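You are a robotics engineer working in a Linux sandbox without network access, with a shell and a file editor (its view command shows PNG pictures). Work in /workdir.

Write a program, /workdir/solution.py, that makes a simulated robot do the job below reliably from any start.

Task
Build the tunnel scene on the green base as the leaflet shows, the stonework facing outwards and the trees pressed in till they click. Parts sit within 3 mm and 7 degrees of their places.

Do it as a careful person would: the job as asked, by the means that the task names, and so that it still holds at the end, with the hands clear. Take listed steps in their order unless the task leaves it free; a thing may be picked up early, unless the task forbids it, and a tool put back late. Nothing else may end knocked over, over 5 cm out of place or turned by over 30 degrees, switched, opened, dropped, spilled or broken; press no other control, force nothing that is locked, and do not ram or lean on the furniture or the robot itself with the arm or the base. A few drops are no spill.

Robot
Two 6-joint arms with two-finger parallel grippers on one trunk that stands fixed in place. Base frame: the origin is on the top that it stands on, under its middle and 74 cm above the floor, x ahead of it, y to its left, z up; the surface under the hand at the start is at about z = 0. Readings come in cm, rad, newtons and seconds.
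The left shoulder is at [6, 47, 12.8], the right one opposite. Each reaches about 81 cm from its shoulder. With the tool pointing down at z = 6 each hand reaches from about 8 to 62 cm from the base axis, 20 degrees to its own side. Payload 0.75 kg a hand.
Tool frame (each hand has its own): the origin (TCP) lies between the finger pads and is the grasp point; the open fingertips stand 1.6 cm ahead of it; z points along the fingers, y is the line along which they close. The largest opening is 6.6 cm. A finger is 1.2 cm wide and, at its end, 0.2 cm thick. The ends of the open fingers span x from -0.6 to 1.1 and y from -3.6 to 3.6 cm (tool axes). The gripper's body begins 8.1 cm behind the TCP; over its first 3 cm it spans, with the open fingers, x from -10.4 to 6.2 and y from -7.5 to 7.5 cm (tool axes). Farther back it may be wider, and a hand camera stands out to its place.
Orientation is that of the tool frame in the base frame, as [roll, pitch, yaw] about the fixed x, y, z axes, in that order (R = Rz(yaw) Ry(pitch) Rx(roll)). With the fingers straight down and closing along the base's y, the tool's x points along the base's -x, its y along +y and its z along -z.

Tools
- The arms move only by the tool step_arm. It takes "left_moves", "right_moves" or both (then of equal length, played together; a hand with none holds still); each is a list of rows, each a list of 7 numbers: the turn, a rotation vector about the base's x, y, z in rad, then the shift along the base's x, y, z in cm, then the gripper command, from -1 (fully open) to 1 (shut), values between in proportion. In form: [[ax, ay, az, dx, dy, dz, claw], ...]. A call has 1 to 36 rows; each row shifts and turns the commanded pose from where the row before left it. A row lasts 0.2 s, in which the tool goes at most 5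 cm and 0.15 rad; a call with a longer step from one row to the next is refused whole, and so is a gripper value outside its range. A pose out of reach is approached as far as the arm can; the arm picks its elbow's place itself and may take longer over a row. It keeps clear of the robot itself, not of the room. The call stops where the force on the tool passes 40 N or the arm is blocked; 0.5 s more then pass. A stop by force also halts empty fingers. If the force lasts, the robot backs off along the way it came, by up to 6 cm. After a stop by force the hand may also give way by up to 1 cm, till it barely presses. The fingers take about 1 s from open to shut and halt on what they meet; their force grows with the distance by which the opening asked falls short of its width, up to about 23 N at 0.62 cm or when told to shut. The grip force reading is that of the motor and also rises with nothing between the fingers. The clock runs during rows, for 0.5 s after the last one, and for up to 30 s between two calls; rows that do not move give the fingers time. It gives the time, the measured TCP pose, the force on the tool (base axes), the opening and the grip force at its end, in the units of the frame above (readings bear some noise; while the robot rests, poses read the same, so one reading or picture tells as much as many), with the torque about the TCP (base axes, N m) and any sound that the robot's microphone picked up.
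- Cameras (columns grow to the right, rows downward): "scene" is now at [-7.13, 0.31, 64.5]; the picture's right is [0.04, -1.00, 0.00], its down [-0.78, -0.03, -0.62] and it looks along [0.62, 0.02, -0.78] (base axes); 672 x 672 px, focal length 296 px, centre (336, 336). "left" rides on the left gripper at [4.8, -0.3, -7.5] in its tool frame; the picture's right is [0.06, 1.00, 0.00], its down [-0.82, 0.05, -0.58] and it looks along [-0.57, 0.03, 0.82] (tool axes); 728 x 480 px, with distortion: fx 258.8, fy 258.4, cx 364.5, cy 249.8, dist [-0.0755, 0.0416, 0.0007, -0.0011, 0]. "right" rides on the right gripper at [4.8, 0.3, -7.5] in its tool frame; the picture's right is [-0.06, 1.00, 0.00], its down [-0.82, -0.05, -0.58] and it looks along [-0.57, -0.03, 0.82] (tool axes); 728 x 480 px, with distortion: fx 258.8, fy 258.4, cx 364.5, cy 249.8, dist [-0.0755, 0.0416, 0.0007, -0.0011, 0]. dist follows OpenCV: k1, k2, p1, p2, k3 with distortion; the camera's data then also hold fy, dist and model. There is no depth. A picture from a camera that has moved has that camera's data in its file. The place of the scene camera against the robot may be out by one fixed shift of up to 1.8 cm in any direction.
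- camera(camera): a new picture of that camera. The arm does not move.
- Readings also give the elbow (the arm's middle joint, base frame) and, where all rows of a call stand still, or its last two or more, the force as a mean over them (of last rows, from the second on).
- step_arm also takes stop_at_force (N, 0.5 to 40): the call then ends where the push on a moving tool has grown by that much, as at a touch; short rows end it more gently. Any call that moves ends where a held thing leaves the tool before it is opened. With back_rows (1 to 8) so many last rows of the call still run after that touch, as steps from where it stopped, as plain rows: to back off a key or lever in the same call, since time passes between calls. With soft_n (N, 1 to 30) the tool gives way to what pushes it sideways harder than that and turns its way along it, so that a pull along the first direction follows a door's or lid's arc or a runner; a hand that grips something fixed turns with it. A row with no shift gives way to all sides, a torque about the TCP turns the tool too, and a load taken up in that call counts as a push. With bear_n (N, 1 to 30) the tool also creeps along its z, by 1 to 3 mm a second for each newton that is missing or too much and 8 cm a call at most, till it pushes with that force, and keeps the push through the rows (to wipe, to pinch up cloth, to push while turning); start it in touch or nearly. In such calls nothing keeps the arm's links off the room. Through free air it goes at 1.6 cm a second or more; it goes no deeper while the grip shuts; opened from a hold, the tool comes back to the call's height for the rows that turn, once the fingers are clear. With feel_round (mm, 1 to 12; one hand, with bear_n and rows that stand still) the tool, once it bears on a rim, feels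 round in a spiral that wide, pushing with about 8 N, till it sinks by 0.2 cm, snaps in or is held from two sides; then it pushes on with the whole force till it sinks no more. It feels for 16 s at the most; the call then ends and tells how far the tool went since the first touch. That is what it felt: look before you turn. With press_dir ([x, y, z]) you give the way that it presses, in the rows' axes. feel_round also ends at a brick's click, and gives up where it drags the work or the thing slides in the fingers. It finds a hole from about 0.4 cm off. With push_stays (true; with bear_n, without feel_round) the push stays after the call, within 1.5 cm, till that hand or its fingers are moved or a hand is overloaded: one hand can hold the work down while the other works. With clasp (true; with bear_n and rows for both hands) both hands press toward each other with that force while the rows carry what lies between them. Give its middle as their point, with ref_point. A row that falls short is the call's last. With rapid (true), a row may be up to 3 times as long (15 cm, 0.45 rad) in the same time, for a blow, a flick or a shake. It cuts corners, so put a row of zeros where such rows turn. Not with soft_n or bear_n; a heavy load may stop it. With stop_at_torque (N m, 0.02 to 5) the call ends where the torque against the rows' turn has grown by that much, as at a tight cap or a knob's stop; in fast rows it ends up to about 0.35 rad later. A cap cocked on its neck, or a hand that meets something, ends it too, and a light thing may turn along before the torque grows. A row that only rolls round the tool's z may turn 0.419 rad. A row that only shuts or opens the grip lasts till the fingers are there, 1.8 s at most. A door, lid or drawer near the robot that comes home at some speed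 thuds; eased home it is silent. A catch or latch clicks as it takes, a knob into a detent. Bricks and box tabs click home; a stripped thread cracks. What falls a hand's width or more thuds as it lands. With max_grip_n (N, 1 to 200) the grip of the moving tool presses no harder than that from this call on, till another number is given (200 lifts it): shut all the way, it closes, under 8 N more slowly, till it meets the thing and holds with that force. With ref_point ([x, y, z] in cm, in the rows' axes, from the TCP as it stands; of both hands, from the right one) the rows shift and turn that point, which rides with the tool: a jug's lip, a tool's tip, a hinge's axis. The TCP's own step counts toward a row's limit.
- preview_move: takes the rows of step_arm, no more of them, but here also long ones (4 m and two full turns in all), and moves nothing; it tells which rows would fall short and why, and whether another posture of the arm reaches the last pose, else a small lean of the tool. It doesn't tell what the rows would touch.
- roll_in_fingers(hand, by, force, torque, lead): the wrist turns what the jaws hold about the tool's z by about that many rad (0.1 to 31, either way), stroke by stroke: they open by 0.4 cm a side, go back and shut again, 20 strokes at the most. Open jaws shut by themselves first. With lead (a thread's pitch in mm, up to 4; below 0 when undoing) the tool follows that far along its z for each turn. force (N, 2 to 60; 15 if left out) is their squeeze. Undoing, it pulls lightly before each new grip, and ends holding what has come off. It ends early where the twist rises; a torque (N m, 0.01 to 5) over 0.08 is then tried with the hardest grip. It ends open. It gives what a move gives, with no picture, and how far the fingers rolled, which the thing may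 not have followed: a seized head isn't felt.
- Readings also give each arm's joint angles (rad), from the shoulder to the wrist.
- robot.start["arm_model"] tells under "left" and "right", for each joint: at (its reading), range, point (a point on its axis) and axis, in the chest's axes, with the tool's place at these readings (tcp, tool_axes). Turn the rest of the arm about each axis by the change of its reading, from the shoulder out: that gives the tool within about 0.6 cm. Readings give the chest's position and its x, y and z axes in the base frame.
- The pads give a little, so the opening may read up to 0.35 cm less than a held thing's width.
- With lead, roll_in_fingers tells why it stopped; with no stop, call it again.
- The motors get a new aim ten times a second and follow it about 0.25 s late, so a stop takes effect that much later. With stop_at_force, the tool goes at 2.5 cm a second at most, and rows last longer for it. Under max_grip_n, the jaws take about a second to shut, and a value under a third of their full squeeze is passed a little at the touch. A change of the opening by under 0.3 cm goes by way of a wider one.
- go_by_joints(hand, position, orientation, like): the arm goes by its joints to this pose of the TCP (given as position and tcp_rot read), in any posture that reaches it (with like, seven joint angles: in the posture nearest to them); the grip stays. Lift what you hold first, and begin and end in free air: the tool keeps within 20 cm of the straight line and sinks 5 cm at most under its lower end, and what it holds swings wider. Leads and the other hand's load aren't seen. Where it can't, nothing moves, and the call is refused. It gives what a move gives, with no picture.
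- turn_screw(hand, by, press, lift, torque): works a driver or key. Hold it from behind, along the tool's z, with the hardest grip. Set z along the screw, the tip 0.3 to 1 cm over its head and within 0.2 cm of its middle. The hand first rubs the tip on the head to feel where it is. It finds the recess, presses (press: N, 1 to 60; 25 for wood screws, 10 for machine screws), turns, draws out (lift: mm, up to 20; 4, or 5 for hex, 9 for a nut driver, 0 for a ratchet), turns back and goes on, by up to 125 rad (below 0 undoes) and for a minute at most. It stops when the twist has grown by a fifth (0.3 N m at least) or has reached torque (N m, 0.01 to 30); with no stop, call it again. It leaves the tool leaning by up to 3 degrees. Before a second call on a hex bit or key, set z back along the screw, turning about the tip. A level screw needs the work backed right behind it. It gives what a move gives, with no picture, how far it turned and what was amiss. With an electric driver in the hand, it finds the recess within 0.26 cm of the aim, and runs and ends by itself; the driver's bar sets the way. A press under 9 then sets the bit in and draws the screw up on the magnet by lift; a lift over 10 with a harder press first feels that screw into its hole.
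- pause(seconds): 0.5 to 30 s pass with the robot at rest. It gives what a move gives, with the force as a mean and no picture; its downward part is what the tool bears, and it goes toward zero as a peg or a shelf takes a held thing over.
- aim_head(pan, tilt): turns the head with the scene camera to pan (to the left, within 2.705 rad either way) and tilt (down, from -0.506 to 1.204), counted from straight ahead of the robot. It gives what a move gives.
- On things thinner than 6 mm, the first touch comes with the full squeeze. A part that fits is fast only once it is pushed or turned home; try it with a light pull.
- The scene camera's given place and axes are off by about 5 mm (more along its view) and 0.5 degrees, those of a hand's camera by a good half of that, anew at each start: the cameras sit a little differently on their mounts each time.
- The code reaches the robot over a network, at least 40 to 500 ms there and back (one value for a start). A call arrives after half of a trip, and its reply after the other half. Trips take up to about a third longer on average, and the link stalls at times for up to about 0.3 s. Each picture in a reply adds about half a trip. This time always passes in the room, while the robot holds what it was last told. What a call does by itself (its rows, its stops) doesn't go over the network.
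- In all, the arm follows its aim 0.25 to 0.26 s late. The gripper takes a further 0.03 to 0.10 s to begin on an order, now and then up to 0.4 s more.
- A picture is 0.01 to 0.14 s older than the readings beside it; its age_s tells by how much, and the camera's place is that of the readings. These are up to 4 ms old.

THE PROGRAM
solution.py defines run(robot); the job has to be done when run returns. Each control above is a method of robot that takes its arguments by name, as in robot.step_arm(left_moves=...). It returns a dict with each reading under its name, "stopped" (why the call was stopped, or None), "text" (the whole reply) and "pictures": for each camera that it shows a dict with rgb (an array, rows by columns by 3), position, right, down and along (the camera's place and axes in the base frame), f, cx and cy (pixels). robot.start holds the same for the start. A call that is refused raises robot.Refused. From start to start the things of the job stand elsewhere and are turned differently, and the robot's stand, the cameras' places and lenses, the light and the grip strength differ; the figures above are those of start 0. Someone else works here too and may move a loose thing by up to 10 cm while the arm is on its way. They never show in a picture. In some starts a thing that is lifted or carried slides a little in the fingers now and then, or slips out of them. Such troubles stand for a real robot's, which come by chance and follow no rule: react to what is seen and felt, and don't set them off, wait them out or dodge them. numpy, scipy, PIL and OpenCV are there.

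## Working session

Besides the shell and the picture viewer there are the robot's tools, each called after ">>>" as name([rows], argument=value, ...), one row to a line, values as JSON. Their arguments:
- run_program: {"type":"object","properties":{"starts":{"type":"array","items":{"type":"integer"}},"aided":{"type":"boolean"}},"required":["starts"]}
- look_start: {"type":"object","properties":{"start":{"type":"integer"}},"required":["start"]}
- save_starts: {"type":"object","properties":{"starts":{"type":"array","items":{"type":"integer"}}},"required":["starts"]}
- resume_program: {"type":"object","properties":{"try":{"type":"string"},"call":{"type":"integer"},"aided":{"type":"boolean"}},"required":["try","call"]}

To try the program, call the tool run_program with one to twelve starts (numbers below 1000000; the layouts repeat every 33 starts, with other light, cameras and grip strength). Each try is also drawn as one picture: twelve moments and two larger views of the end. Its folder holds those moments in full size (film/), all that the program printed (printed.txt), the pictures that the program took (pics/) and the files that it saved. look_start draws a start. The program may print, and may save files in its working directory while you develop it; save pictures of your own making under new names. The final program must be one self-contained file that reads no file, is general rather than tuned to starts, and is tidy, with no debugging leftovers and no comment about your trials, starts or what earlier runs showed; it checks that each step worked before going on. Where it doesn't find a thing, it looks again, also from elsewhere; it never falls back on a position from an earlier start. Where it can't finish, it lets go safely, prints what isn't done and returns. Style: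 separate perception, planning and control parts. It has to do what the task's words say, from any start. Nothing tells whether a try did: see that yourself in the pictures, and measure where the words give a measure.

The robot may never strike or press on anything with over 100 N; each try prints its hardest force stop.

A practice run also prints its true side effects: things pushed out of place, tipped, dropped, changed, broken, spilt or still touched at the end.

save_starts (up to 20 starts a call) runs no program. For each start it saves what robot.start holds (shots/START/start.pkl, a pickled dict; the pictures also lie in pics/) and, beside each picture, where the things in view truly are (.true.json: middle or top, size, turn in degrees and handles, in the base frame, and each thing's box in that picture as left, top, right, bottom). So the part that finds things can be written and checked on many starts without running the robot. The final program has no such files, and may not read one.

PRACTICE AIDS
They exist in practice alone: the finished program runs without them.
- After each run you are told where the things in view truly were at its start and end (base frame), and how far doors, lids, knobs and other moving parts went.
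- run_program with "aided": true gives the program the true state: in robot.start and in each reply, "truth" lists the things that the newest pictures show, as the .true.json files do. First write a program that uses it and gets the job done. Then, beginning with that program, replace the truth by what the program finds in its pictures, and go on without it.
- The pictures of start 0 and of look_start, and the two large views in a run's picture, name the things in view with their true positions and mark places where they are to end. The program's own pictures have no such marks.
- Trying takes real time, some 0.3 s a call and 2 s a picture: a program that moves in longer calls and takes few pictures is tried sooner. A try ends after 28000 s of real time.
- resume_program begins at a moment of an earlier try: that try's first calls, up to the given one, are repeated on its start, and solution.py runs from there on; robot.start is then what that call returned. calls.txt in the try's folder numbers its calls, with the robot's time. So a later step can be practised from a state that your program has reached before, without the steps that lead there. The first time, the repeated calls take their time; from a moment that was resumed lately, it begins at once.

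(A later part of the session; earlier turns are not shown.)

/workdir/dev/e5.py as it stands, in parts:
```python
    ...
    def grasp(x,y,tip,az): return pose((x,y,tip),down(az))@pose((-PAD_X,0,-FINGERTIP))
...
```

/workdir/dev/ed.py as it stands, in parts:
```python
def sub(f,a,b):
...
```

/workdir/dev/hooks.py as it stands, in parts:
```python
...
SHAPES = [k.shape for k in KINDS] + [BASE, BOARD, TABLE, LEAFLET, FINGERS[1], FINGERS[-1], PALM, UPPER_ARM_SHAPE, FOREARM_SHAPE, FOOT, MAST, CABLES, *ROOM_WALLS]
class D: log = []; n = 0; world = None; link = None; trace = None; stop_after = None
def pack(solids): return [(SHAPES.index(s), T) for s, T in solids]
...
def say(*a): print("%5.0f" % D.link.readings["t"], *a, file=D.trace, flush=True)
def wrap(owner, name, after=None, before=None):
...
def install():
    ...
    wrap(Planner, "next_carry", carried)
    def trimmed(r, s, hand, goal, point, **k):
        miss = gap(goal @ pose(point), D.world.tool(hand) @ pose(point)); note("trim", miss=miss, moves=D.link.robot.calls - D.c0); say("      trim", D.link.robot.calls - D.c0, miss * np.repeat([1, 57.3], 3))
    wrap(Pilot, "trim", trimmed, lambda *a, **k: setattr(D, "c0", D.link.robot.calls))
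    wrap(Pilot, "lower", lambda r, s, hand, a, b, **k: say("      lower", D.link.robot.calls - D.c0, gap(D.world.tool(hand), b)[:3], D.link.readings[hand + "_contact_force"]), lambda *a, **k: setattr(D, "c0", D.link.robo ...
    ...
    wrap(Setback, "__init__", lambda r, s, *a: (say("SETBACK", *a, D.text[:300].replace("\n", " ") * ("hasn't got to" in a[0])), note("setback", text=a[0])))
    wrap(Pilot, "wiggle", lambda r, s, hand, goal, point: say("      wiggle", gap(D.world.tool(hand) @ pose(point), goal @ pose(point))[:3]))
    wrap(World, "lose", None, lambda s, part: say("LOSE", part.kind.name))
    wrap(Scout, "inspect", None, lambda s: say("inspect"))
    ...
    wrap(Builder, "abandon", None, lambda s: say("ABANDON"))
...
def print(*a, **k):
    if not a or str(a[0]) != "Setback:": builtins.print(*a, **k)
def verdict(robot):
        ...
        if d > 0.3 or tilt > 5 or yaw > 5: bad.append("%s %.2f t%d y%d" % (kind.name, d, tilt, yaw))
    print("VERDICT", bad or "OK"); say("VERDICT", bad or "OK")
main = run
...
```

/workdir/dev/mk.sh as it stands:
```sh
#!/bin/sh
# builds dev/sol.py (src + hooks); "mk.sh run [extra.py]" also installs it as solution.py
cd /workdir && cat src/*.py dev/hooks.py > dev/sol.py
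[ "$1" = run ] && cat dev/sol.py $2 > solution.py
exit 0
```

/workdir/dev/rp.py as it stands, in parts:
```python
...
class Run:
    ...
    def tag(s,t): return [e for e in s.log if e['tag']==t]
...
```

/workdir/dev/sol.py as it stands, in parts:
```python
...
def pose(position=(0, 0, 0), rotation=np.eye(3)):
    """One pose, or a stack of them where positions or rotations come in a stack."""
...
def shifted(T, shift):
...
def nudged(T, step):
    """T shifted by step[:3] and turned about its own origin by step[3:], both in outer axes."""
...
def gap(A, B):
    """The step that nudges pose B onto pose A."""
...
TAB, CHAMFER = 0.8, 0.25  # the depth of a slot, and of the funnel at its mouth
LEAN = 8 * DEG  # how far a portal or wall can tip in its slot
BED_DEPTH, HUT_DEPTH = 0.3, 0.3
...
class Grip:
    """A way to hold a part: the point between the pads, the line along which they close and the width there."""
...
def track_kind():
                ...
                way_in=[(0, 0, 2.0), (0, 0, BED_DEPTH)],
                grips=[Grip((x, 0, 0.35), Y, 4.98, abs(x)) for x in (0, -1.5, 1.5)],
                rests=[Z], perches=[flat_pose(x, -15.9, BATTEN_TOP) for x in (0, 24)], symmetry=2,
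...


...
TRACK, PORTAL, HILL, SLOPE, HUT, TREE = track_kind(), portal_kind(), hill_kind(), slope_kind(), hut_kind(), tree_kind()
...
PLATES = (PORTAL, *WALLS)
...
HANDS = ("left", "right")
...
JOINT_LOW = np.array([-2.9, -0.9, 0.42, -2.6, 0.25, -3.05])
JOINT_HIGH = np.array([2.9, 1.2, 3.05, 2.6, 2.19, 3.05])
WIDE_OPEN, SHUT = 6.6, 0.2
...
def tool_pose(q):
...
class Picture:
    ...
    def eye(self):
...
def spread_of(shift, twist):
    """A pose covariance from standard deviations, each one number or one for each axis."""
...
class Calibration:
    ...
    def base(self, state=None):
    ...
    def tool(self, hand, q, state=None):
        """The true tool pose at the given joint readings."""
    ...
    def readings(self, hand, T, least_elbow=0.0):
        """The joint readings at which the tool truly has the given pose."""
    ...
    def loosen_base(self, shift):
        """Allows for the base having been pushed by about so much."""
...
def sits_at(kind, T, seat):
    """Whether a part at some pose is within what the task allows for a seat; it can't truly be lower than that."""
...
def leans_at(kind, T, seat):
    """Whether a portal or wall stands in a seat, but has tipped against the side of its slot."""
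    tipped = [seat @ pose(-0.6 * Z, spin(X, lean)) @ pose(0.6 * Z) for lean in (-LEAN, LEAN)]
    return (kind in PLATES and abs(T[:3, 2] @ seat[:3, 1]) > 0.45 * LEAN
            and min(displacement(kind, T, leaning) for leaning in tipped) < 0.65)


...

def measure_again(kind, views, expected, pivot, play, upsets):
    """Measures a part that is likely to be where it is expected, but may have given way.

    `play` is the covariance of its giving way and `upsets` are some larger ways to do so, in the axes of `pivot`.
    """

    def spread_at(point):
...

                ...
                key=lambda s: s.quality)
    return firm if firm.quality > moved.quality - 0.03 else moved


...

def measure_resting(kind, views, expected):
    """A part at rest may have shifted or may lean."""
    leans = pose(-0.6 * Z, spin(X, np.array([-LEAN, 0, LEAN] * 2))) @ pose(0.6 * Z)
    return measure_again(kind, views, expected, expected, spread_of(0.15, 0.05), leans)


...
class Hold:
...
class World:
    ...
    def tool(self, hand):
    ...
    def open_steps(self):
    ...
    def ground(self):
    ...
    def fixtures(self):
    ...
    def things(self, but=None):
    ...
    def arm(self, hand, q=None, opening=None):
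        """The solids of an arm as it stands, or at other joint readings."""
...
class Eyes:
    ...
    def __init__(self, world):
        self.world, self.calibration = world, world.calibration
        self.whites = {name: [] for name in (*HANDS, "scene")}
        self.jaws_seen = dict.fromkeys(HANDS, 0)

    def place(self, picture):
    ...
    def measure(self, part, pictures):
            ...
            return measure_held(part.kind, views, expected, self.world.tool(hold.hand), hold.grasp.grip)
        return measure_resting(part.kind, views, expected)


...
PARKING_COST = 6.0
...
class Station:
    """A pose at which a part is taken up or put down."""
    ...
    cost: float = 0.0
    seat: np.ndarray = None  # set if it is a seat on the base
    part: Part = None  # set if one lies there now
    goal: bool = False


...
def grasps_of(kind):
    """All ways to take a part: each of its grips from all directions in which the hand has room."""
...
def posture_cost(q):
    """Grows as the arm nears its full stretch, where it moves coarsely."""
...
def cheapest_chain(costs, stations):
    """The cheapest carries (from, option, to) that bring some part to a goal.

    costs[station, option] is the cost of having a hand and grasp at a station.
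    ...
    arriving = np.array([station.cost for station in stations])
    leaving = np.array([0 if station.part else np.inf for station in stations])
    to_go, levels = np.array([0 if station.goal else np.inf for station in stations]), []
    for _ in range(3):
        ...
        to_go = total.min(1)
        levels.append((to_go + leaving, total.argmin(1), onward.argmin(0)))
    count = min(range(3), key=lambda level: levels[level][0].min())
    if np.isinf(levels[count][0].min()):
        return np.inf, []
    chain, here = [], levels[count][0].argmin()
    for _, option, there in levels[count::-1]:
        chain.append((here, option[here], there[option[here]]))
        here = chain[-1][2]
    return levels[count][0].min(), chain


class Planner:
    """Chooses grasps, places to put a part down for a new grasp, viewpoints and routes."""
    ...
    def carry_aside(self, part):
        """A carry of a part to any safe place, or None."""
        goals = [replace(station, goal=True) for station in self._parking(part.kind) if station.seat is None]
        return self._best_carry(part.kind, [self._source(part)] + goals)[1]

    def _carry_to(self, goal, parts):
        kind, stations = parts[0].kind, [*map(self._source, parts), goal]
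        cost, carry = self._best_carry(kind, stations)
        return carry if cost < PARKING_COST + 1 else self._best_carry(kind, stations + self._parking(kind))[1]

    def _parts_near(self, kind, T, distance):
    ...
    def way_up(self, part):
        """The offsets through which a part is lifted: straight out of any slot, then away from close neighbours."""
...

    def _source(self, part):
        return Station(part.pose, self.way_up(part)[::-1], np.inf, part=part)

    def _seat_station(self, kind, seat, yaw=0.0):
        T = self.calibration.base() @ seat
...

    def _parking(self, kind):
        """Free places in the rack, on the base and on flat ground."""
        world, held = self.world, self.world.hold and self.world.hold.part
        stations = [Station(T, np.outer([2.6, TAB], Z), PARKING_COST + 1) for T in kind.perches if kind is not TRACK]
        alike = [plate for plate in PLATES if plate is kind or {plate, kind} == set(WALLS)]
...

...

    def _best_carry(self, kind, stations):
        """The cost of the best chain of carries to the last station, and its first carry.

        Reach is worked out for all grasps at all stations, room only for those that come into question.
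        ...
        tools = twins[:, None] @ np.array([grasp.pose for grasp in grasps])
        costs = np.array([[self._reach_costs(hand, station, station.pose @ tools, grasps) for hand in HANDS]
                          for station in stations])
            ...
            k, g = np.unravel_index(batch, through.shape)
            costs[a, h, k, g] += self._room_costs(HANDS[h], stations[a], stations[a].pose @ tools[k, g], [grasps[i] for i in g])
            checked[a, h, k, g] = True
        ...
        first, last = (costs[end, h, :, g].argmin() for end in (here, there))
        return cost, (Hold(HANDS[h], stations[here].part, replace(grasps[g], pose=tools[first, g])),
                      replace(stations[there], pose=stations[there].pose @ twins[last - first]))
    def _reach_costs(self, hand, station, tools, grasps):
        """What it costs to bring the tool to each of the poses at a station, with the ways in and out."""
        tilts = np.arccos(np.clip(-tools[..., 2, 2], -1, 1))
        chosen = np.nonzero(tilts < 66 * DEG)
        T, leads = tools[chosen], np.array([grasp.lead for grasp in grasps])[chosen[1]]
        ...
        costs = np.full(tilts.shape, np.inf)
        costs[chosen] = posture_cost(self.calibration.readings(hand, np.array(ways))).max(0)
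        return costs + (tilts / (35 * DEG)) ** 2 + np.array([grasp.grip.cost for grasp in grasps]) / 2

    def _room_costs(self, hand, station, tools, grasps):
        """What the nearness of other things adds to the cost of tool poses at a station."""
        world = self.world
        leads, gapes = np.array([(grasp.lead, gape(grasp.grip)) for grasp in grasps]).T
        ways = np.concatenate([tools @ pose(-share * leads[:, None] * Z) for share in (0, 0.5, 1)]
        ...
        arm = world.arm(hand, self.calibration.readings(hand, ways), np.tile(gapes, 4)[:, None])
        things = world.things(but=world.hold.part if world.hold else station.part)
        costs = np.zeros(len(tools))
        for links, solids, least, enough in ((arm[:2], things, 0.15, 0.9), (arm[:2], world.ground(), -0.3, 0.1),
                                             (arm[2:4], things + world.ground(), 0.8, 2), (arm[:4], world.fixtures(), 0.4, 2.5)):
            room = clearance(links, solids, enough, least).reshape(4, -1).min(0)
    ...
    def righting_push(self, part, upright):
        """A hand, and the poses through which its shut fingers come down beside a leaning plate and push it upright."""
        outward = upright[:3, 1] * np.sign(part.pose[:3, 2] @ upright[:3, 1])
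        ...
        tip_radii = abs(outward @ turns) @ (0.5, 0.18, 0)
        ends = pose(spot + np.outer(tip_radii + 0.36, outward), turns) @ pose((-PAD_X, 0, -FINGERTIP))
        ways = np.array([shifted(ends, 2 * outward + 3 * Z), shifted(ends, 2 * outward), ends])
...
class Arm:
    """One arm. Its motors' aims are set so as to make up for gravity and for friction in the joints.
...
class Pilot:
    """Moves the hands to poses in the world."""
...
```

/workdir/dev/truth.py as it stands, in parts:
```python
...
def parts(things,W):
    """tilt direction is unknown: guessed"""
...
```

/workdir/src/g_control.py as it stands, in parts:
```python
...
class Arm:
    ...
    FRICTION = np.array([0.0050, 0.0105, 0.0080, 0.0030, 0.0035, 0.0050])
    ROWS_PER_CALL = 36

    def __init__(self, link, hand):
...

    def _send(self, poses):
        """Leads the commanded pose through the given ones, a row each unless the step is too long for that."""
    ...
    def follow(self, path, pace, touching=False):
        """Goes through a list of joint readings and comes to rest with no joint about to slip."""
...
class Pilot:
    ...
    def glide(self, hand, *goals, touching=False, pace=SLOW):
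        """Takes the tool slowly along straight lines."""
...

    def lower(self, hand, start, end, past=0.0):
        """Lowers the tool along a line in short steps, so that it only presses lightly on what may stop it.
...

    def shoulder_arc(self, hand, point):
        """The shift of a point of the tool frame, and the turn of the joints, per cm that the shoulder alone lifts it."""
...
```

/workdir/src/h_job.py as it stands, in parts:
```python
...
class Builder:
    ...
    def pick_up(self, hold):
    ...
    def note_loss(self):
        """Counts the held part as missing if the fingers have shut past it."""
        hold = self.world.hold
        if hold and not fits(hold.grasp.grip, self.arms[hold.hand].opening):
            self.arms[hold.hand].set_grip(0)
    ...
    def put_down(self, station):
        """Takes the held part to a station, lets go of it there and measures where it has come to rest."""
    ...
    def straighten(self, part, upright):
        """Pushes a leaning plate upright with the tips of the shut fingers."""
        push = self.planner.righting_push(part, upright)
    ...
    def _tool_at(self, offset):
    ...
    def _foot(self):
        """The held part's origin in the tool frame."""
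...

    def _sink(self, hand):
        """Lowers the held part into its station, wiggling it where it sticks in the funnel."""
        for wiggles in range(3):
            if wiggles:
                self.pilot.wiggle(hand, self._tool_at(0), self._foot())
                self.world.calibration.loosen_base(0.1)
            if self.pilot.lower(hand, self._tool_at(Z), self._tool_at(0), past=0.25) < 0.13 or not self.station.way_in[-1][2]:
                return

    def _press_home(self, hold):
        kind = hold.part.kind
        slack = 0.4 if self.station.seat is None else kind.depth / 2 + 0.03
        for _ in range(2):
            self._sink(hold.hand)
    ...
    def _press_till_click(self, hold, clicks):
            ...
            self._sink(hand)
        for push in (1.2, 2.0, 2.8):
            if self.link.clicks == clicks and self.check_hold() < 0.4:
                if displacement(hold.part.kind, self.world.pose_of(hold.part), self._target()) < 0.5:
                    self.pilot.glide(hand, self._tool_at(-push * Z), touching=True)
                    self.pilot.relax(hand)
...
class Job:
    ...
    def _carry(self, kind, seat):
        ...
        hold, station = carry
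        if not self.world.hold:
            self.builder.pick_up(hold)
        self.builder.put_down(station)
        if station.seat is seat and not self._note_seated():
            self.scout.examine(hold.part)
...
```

```bash
cd /workdir/dev; cat > /tmp/e.py <<'E'
from ed import sub
# ---- planning per part
sub('f','''    seat: np.ndarray = None  # set if it is a seat on the base
    part: Part = None  # set if one lies there now
''','''    seat: np.ndarray = None  # set if it is a seat on the base
''')
sub('f','''    """The cheapest carries (from, option, to) that bring some part to a goal.
''','''    """The cheapest carries (from, option, to) that lead from the first station to a goal.
''')
sub('f','''    leaving = np.array([0 if station.part else np.inf for station in stations])
''','')
sub('f','''        levels.append((to_go + leaving, total.argmin(1), onward.argmin(0)))
    count = min(range(3), key=lambda level: levels[level][0].min())
    if np.isinf(levels[count][0].min()):
        return np.inf, []
    chain, here = [], levels[count][0].argmin()
''','''        levels.append((to_go[0], total.argmin(1), onward.argmin(0)))
    count = min(range(3), key=lambda level: levels[level][0])
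    if np.isinf(levels[count][0]):
        return np.inf, []
    chain, here = [], 0
''')
sub('f','return levels[count][0].min(), chain','return levels[count][0], chain')
sub('f','''        self.world, self.calibration = world, world.calibration

    # ---- grasps''','''        self.world, self.calibration = world, world.calibration
        self.failures = []  # (hand, tool pose) at which taking up or putting down has gone wrong

    # ---- grasps''')
sub('f','''        goals = [replace(station, goal=True) for station in self._parking(part.kind) if station.seat is None]
        return self._best_carry(part.kind, [self._source(part)] + goals)[1]

    def _carry_to(self, goal, parts):
        kind, stations = parts[0].kind, [*map(self._source, parts), goal]
        cost, carry = self._best_carry(kind, stations)
        return carry if cost < PARKING_COST + 1 else self._best_carry(kind, stations + self._parking(kind))[1]
''','''        goals = [replace(station, goal=True) for station in self._parking(part, leaving=True) if station.seat is None]
        return self._best_carry(part, goals)[1]

    def _carry_to(self, goal, parts):
        plans = [self._best_carry(part, [goal]) for part in parts]
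        if min(cost for cost, _ in plans) > PARKING_COST + 1:
            plans = [self._best_carry(part, [goal] + self._parking(part)) for part in parts]
        return min(plans, key=lambda plan: plan[0])[1]
''')
sub('f','''    def _source(self, part):
        return Station(part.pose, self.way_up(part)[::-1], np.inf, part=part)

''','')
sub('f','''    def _parking(self, kind):
        """Free places in the rack, on the base and on flat ground."""
        world, held = self.world, self.world.hold and self.world.hold.part
''','''    def _parking(self, part, leaving=False):
        """Free places for a part in the rack, on the base and on flat ground, its own unless it is to leave that."""
        world, kind, held = self.world, part.kind, part if self.world.hold or not leaving else None
''')
sub('f','''    def _best_carry(self, kind, stations):
        """The cost of the best chain of carries to the last station, and its first carry.
''','''    def _best_carry(self, part, stations):
        """The cost of the best chain of carries that takes a part to a goal among the stations, and its first carry.
''')
sub('f','''        hold = self.world.hold
        grasps = grasps_of(kind)''','''        hold, kind = self.world.hold, part.kind
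        stations = [Station(part.pose, self.way_up(part)[::-1], np.inf), *stations]
        grasps = grasps_of(kind)''')
sub('f','''self._room_costs(HANDS[h], stations[a], stations[a].pose @ tools[k, g], [grasps[i] for i in g])''','''self._room_costs(HANDS[h], part, stations[a], tools[k, g], [grasps[i] for i in g])''')
sub('f','''self._reach_costs(hand, station, station.pose @ tools, grasps)''','''self._reach_costs(hand, station, tools, grasps)''')
sub('f','Hold(HANDS[h], stations[here].part,','Hold(HANDS[h], part,')
sub('f','''        tilts = np.arccos(np.clip(-tools[..., 2, 2], -1, 1))
        chosen''','''        tools = station.pose @ tools
        tilts = np.arccos(np.clip(-tools[..., 2, 2], -1, 1))
        chosen''')
sub('f','''        costs[chosen] = posture_cost(self.calibration.readings(hand, np.array(ways))).max(0)
''','''        failed = sum(np.exp(-(((T - there)[:, :3] * (1.3, 1.3, 1.3, 0.3)) ** 2).sum((1, 2)))
                     for used, there in self.failures if used == hand)
        costs[chosen] = posture_cost(self.calibration.readings(hand, np.array(ways))).max(0) + 4 * np.maximum(failed - 1, 0) ** 2
''')
sub('f','''    def _room_costs(self, hand, station, tools, grasps):
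        """What the nearness of other things adds to the cost of tool poses at a station."""
        world = self.world
''','''    def _room_costs(self, hand, part, station, tools, grasps):
        """What the nearness of other things adds to the cost of tool poses at a station."""
        world, tools = self.world, station.pose @ tools
''')
sub('f','''        things = world.things(but=world.hold.part if world.hold else station.part)
        costs = np.zeros(len(tools))
        for links, solids, least, enough in ((arm[:2], things, 0.15, 0.9), (arm[:2], world.ground(), -0.3, 0.1),
                                             (arm[2:4], things + world.ground(), 0.8, 2), (arm[:4], world.fixtures(), 0.4, 2.5)):''','''        fingers, body, things, costs = arm[:2], arm[2:4], world.things(but=part), np.zeros(len(tools))
        for links, solids, least, enough in ((fingers, things, 0.15, 0.9), (fingers, world.ground(), -0.3, 0.1),
                                             (fingers, world.fixtures(), 0.4, 2), (body, world.fixtures(), 2.3, 3.2),
                                             (body, things + world.ground(), 0.8, 2)):''')
sub('c','2.6, 2.19, 3.05','2.6, 2.13, 3.05')
sub('f','tip_radii + 0.36','tip_radii + 0.25')
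sub('f','beside a leaning plate and','beside a leaning portal and')
sub('h','Pushes a leaning plate upright','Pushes a leaning portal upright')
# ---- kit, perception
sub('b','Grip((x, 0, 0.35), Y, 4.98','Grip((x, 0, 0.53), Y, 4.98')
sub('b','how far a portal or wall can tip','how far a portal can tip')
sub('e','Whether a portal or wall stands in a seat,','Whether a part is a portal that stands in a seat,')
sub('e','kind in PLATES and abs','kind is PORTAL and abs')
sub('e','def measure_again(kind, views, expected, pivot, play, upsets):','def measure_again(kind, views, expected, pivot, play, upsets, trust=0.03):')
sub('e','''in the axes of `pivot`.
''','''in the axes of `pivot`.
    Another pose is believed only if its quality is better by `trust`.
''')
sub('e','moved.quality - 0.03 else','moved.quality - trust else')
sub('e','def measure_resting(kind, views, expected):','def measure_resting(kind, views, expected, seated):')
sub('e','spread_of(0.15, 0.05), leans)','spread_of(0.15, 0.05), leans, 0.14 if seated else 0.03)')
sub('e','''        return measure_resting(part.kind, views, expected)''','''        seated = any(sits_at(part.kind, expected, self.calibration.base() @ seat) for seat in part.kind.seats)
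        return measure_resting(part.kind, views, expected, seated)''')
# ---- control
sub('g','''    ROWS_PER_CALL = 36
''','''    SOFTNESS = np.array([0, 3.8, 4.5, 36, 22, 33]) * 1e-5  # rad for each N cm
    ROWS_PER_CALL = 36
''')
sub('g','''    def _send(self, poses):''','''    def give(self, force):
        """How far the joints give way when the tool presses straight down with some force."""
        heights = tool_pose(self.q + 1e-5 * np.eye(7, 6, -1))[:, 2, 3]
        return force * self.SOFTNESS * (heights[1:] - heights[0]) * 1e5

    def _send(self, poses):''')
s=open('/workdir/src/g_control.py').read()
a=s.index('    def lower(self'); b=s.index('    def shoulder_arc')
s=s[:a]+'''    def lower(self, hand, start, end):
        """Lowers the tool along a line in short steps, so that it only presses lightly on what may stop it.

        Gives the height over the end that is left.
        """
        line, stalls = gap(start, end), 0
        height = gap(self.world.tool(hand), end)[2]
        while height > 0.15 and stalls < 2:
            step = min(height, self.LIGHT_PUSH)
            aside = line[:3] * (1, 1, 0) * np.clip((height - step) / line[2], 0, 1)
            self.glide(hand, shifted(end, aside + (height - step) * Z), touching=True)
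            before, height = height, gap(self.world.tool(hand), end)[2]
            stalls += before - height < 0.3 * step
        return height

    def press(self, hand, goal, point, force, radius=0.0):
        """Presses down toward a goal with some newtons, while a point of the tool frame circles and twists over it."""
        phases = np.linspace(0, 4 * np.pi, 25 if radius else 1)
        sizes = radius * np.minimum(1, np.minimum(phases, phases[::-1]) / 1.5)
        steps = np.outer(sizes * np.cos(phases), (1, 0, 0, 0, 0, 0)) + np.outer(sizes * np.sin(phases), (0, 1, 0, 0, 0, 0.04))
        steps[:, 2] = gap(self.world.tool(hand), goal)[2] - 0.15
        path = self.calibration.readings(hand, nudged(goal @ pose(point), steps) @ pose(-point))
        self.arms[hand].follow(path - self.arms[hand].give(force), 0.35, touching=True)

'''+s[b:]
open('/workdir/src/g_control.py','w').write(s)
s=open('/workdir/src/h_job.py').read()
a=s.index('    def _sink(self'); b=s.index('    def _press_home')
s=s[:a]+'''    def _sink(self, hand):
        """Presses the held part lightly into its station, wiggling it where it sticks in the funnel."""
        height, stuck, stalls = gap(self.world.tool(hand), self._tool_at(0))[2], False, 0
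        while stalls < 3:
            self.pilot.press(hand, self._tool_at(0), self._foot(), 3.5, radius=0.25 * stuck)
            self.world.calibration.loosen_base(0.1 * stuck)
            before, height = height, gap(self.world.tool(hand), self._tool_at(0))[2]
            if height < 0.1 or not self.station.way_in[-1][2]:
                return
            stuck = before - height < 0.12
            stalls += stuck

'''+s[b:]
open('/workdir/src/h_job.py','w').write(s)
sub('h','for push in (1.2, 2.0, 2.8):','for force in (7, 12, 18):')
sub('h','self.pilot.glide(hand, self._tool_at(-push * Z), touching=True)','self.pilot.press(hand, self._tool_at(0), self._foot(), force)')
sub('h','''        if not self.world.hold:
            self.builder.pick_up(hold)
        self.builder.put_down(station)
''','''        place = hold.part.pose
        try:
            if not self.world.hold:
                self.builder.pick_up(hold)
            place = station.pose
            self.builder.put_down(station)
        except Setback:
            self.planner.failures.append((hold.hand, place @ hold.grasp.pose))
            raise
''')
E
./py /tmp/e.py
python - <<'E'
s=open('/workdir/dev/hooks.py').read()
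s=s.replace('''wrap(Pilot, "wiggle", lambda r, s, hand, goal, point: say("      wiggle", gap(D.world.tool(hand) @ pose(point), goal @ pose(point))[:3]))''','''wrap(Pilot, "press", lambda r, s, hand, goal, point, force, radius=0: say("      " + ("wiggle" if radius else "press"), force, gap(D.world.tool(hand) @ pose(point), goal @ pose(point))[:3]))''')
open('/workdir/dev/hooks.py','w').write(s)
E
./mk.sh; cat > t37.py <<'E'
"""t37.py run time...: plays on from the plan made at these times"""
from t27 import *
from rp import Run
R=Run(sys.argv[1])
for t in map(float,sys.argv[2:]):
    w=R.world(min(R.tag('plan'),key=lambda e:abs(e['t']-t))['world']); pl=Planner(w); t0=time.time()
    print(t,[x for x in [step(w,pl,k,seat,i==0) for i,(k,seat) in enumerate(w.open_steps())] if x],'%.0fs'%(time.time()-t0))
E
./py t37.py 016_15 1027 1107 1172; ./py t37.py 016_25 2497
```

```text
1027.0 ['hill0 r5(14,15|1.55)+l4(45,45|0.97)+l0(22,22|1.09) ', 'tree2 l0(15,15|1.48)+l0(29,59|1.19) '] 17s
1107.0 ['hill0 r4(44,45|2.08)+r0(14,14|1.05) ', 'tree2 l0(15,15|1.48)+l0(29,59|1.19) '] 9s
1172.0 ['hill0 l5(45,44|2.08)+l0(22,22|1.09) ', 'tree2 l0(15,15|1.48)+l0(29,59|1.19) '] 9s
2497.0 ['tree1 l0(37,52|1.64) '] 1s
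```

```bash
cd /workdir/dev; python - <<'E'
s=open('/workdir/dev/hooks.py').read()
s=s.replace('''    wrap(World, "lose",''','''    def cap(job):
        if D.link.readings["t"] > D.cap: job.ACTIONS_PER_STEP = 0
    wrap(Job, "_advance", None, cap)
    wrap(World, "lose",''').replace("stop_after = None","cap = 1900").replace('''if not a or str(a[0]) != "Setback:":''','''if not a or not str(a[0]).startswith(("Setback:", "Not done: the")):''').replace('print("VERDICT", bad or "OK")','print("VERDICT", bad[:3] or "OK", len(D.world.open_steps()))')
open('/workdir/dev/hooks.py','w').write(s)
E
./mk.sh run; cat > /tmp/s.py <<'E'
from rp import *
R=Run('016_19'); e=[e for e in R.tag('measure') if e['world']['hold']][1]; w=R.world(e['world'])
r=[x for x in R.tag('call') if x['t']<=e['t'] and x['name']=='step_arm'][-1]['reply']
link=NS(readings=r,step=lambda h,rows:print(len(rows),np.sum(rows,0))); w.arms={h:Arm(link,h) for h in HANDS}; p=Pilot(w,Planner(w)); h=w.hold.hand
for rad in (0,.25): p.press(h,shifted(w.tool(h),-.3*Z),np.array([0,0,1.6]),3.5,radius=rad)
E
./py /tmp/s.py
```

```text
7 [ 0.008  0.007  0.    -0.095  0.112 -0.641 -7.   ]
16 [  0.     -0.001  -0.      0.      0.      0.    -16.   ]
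```

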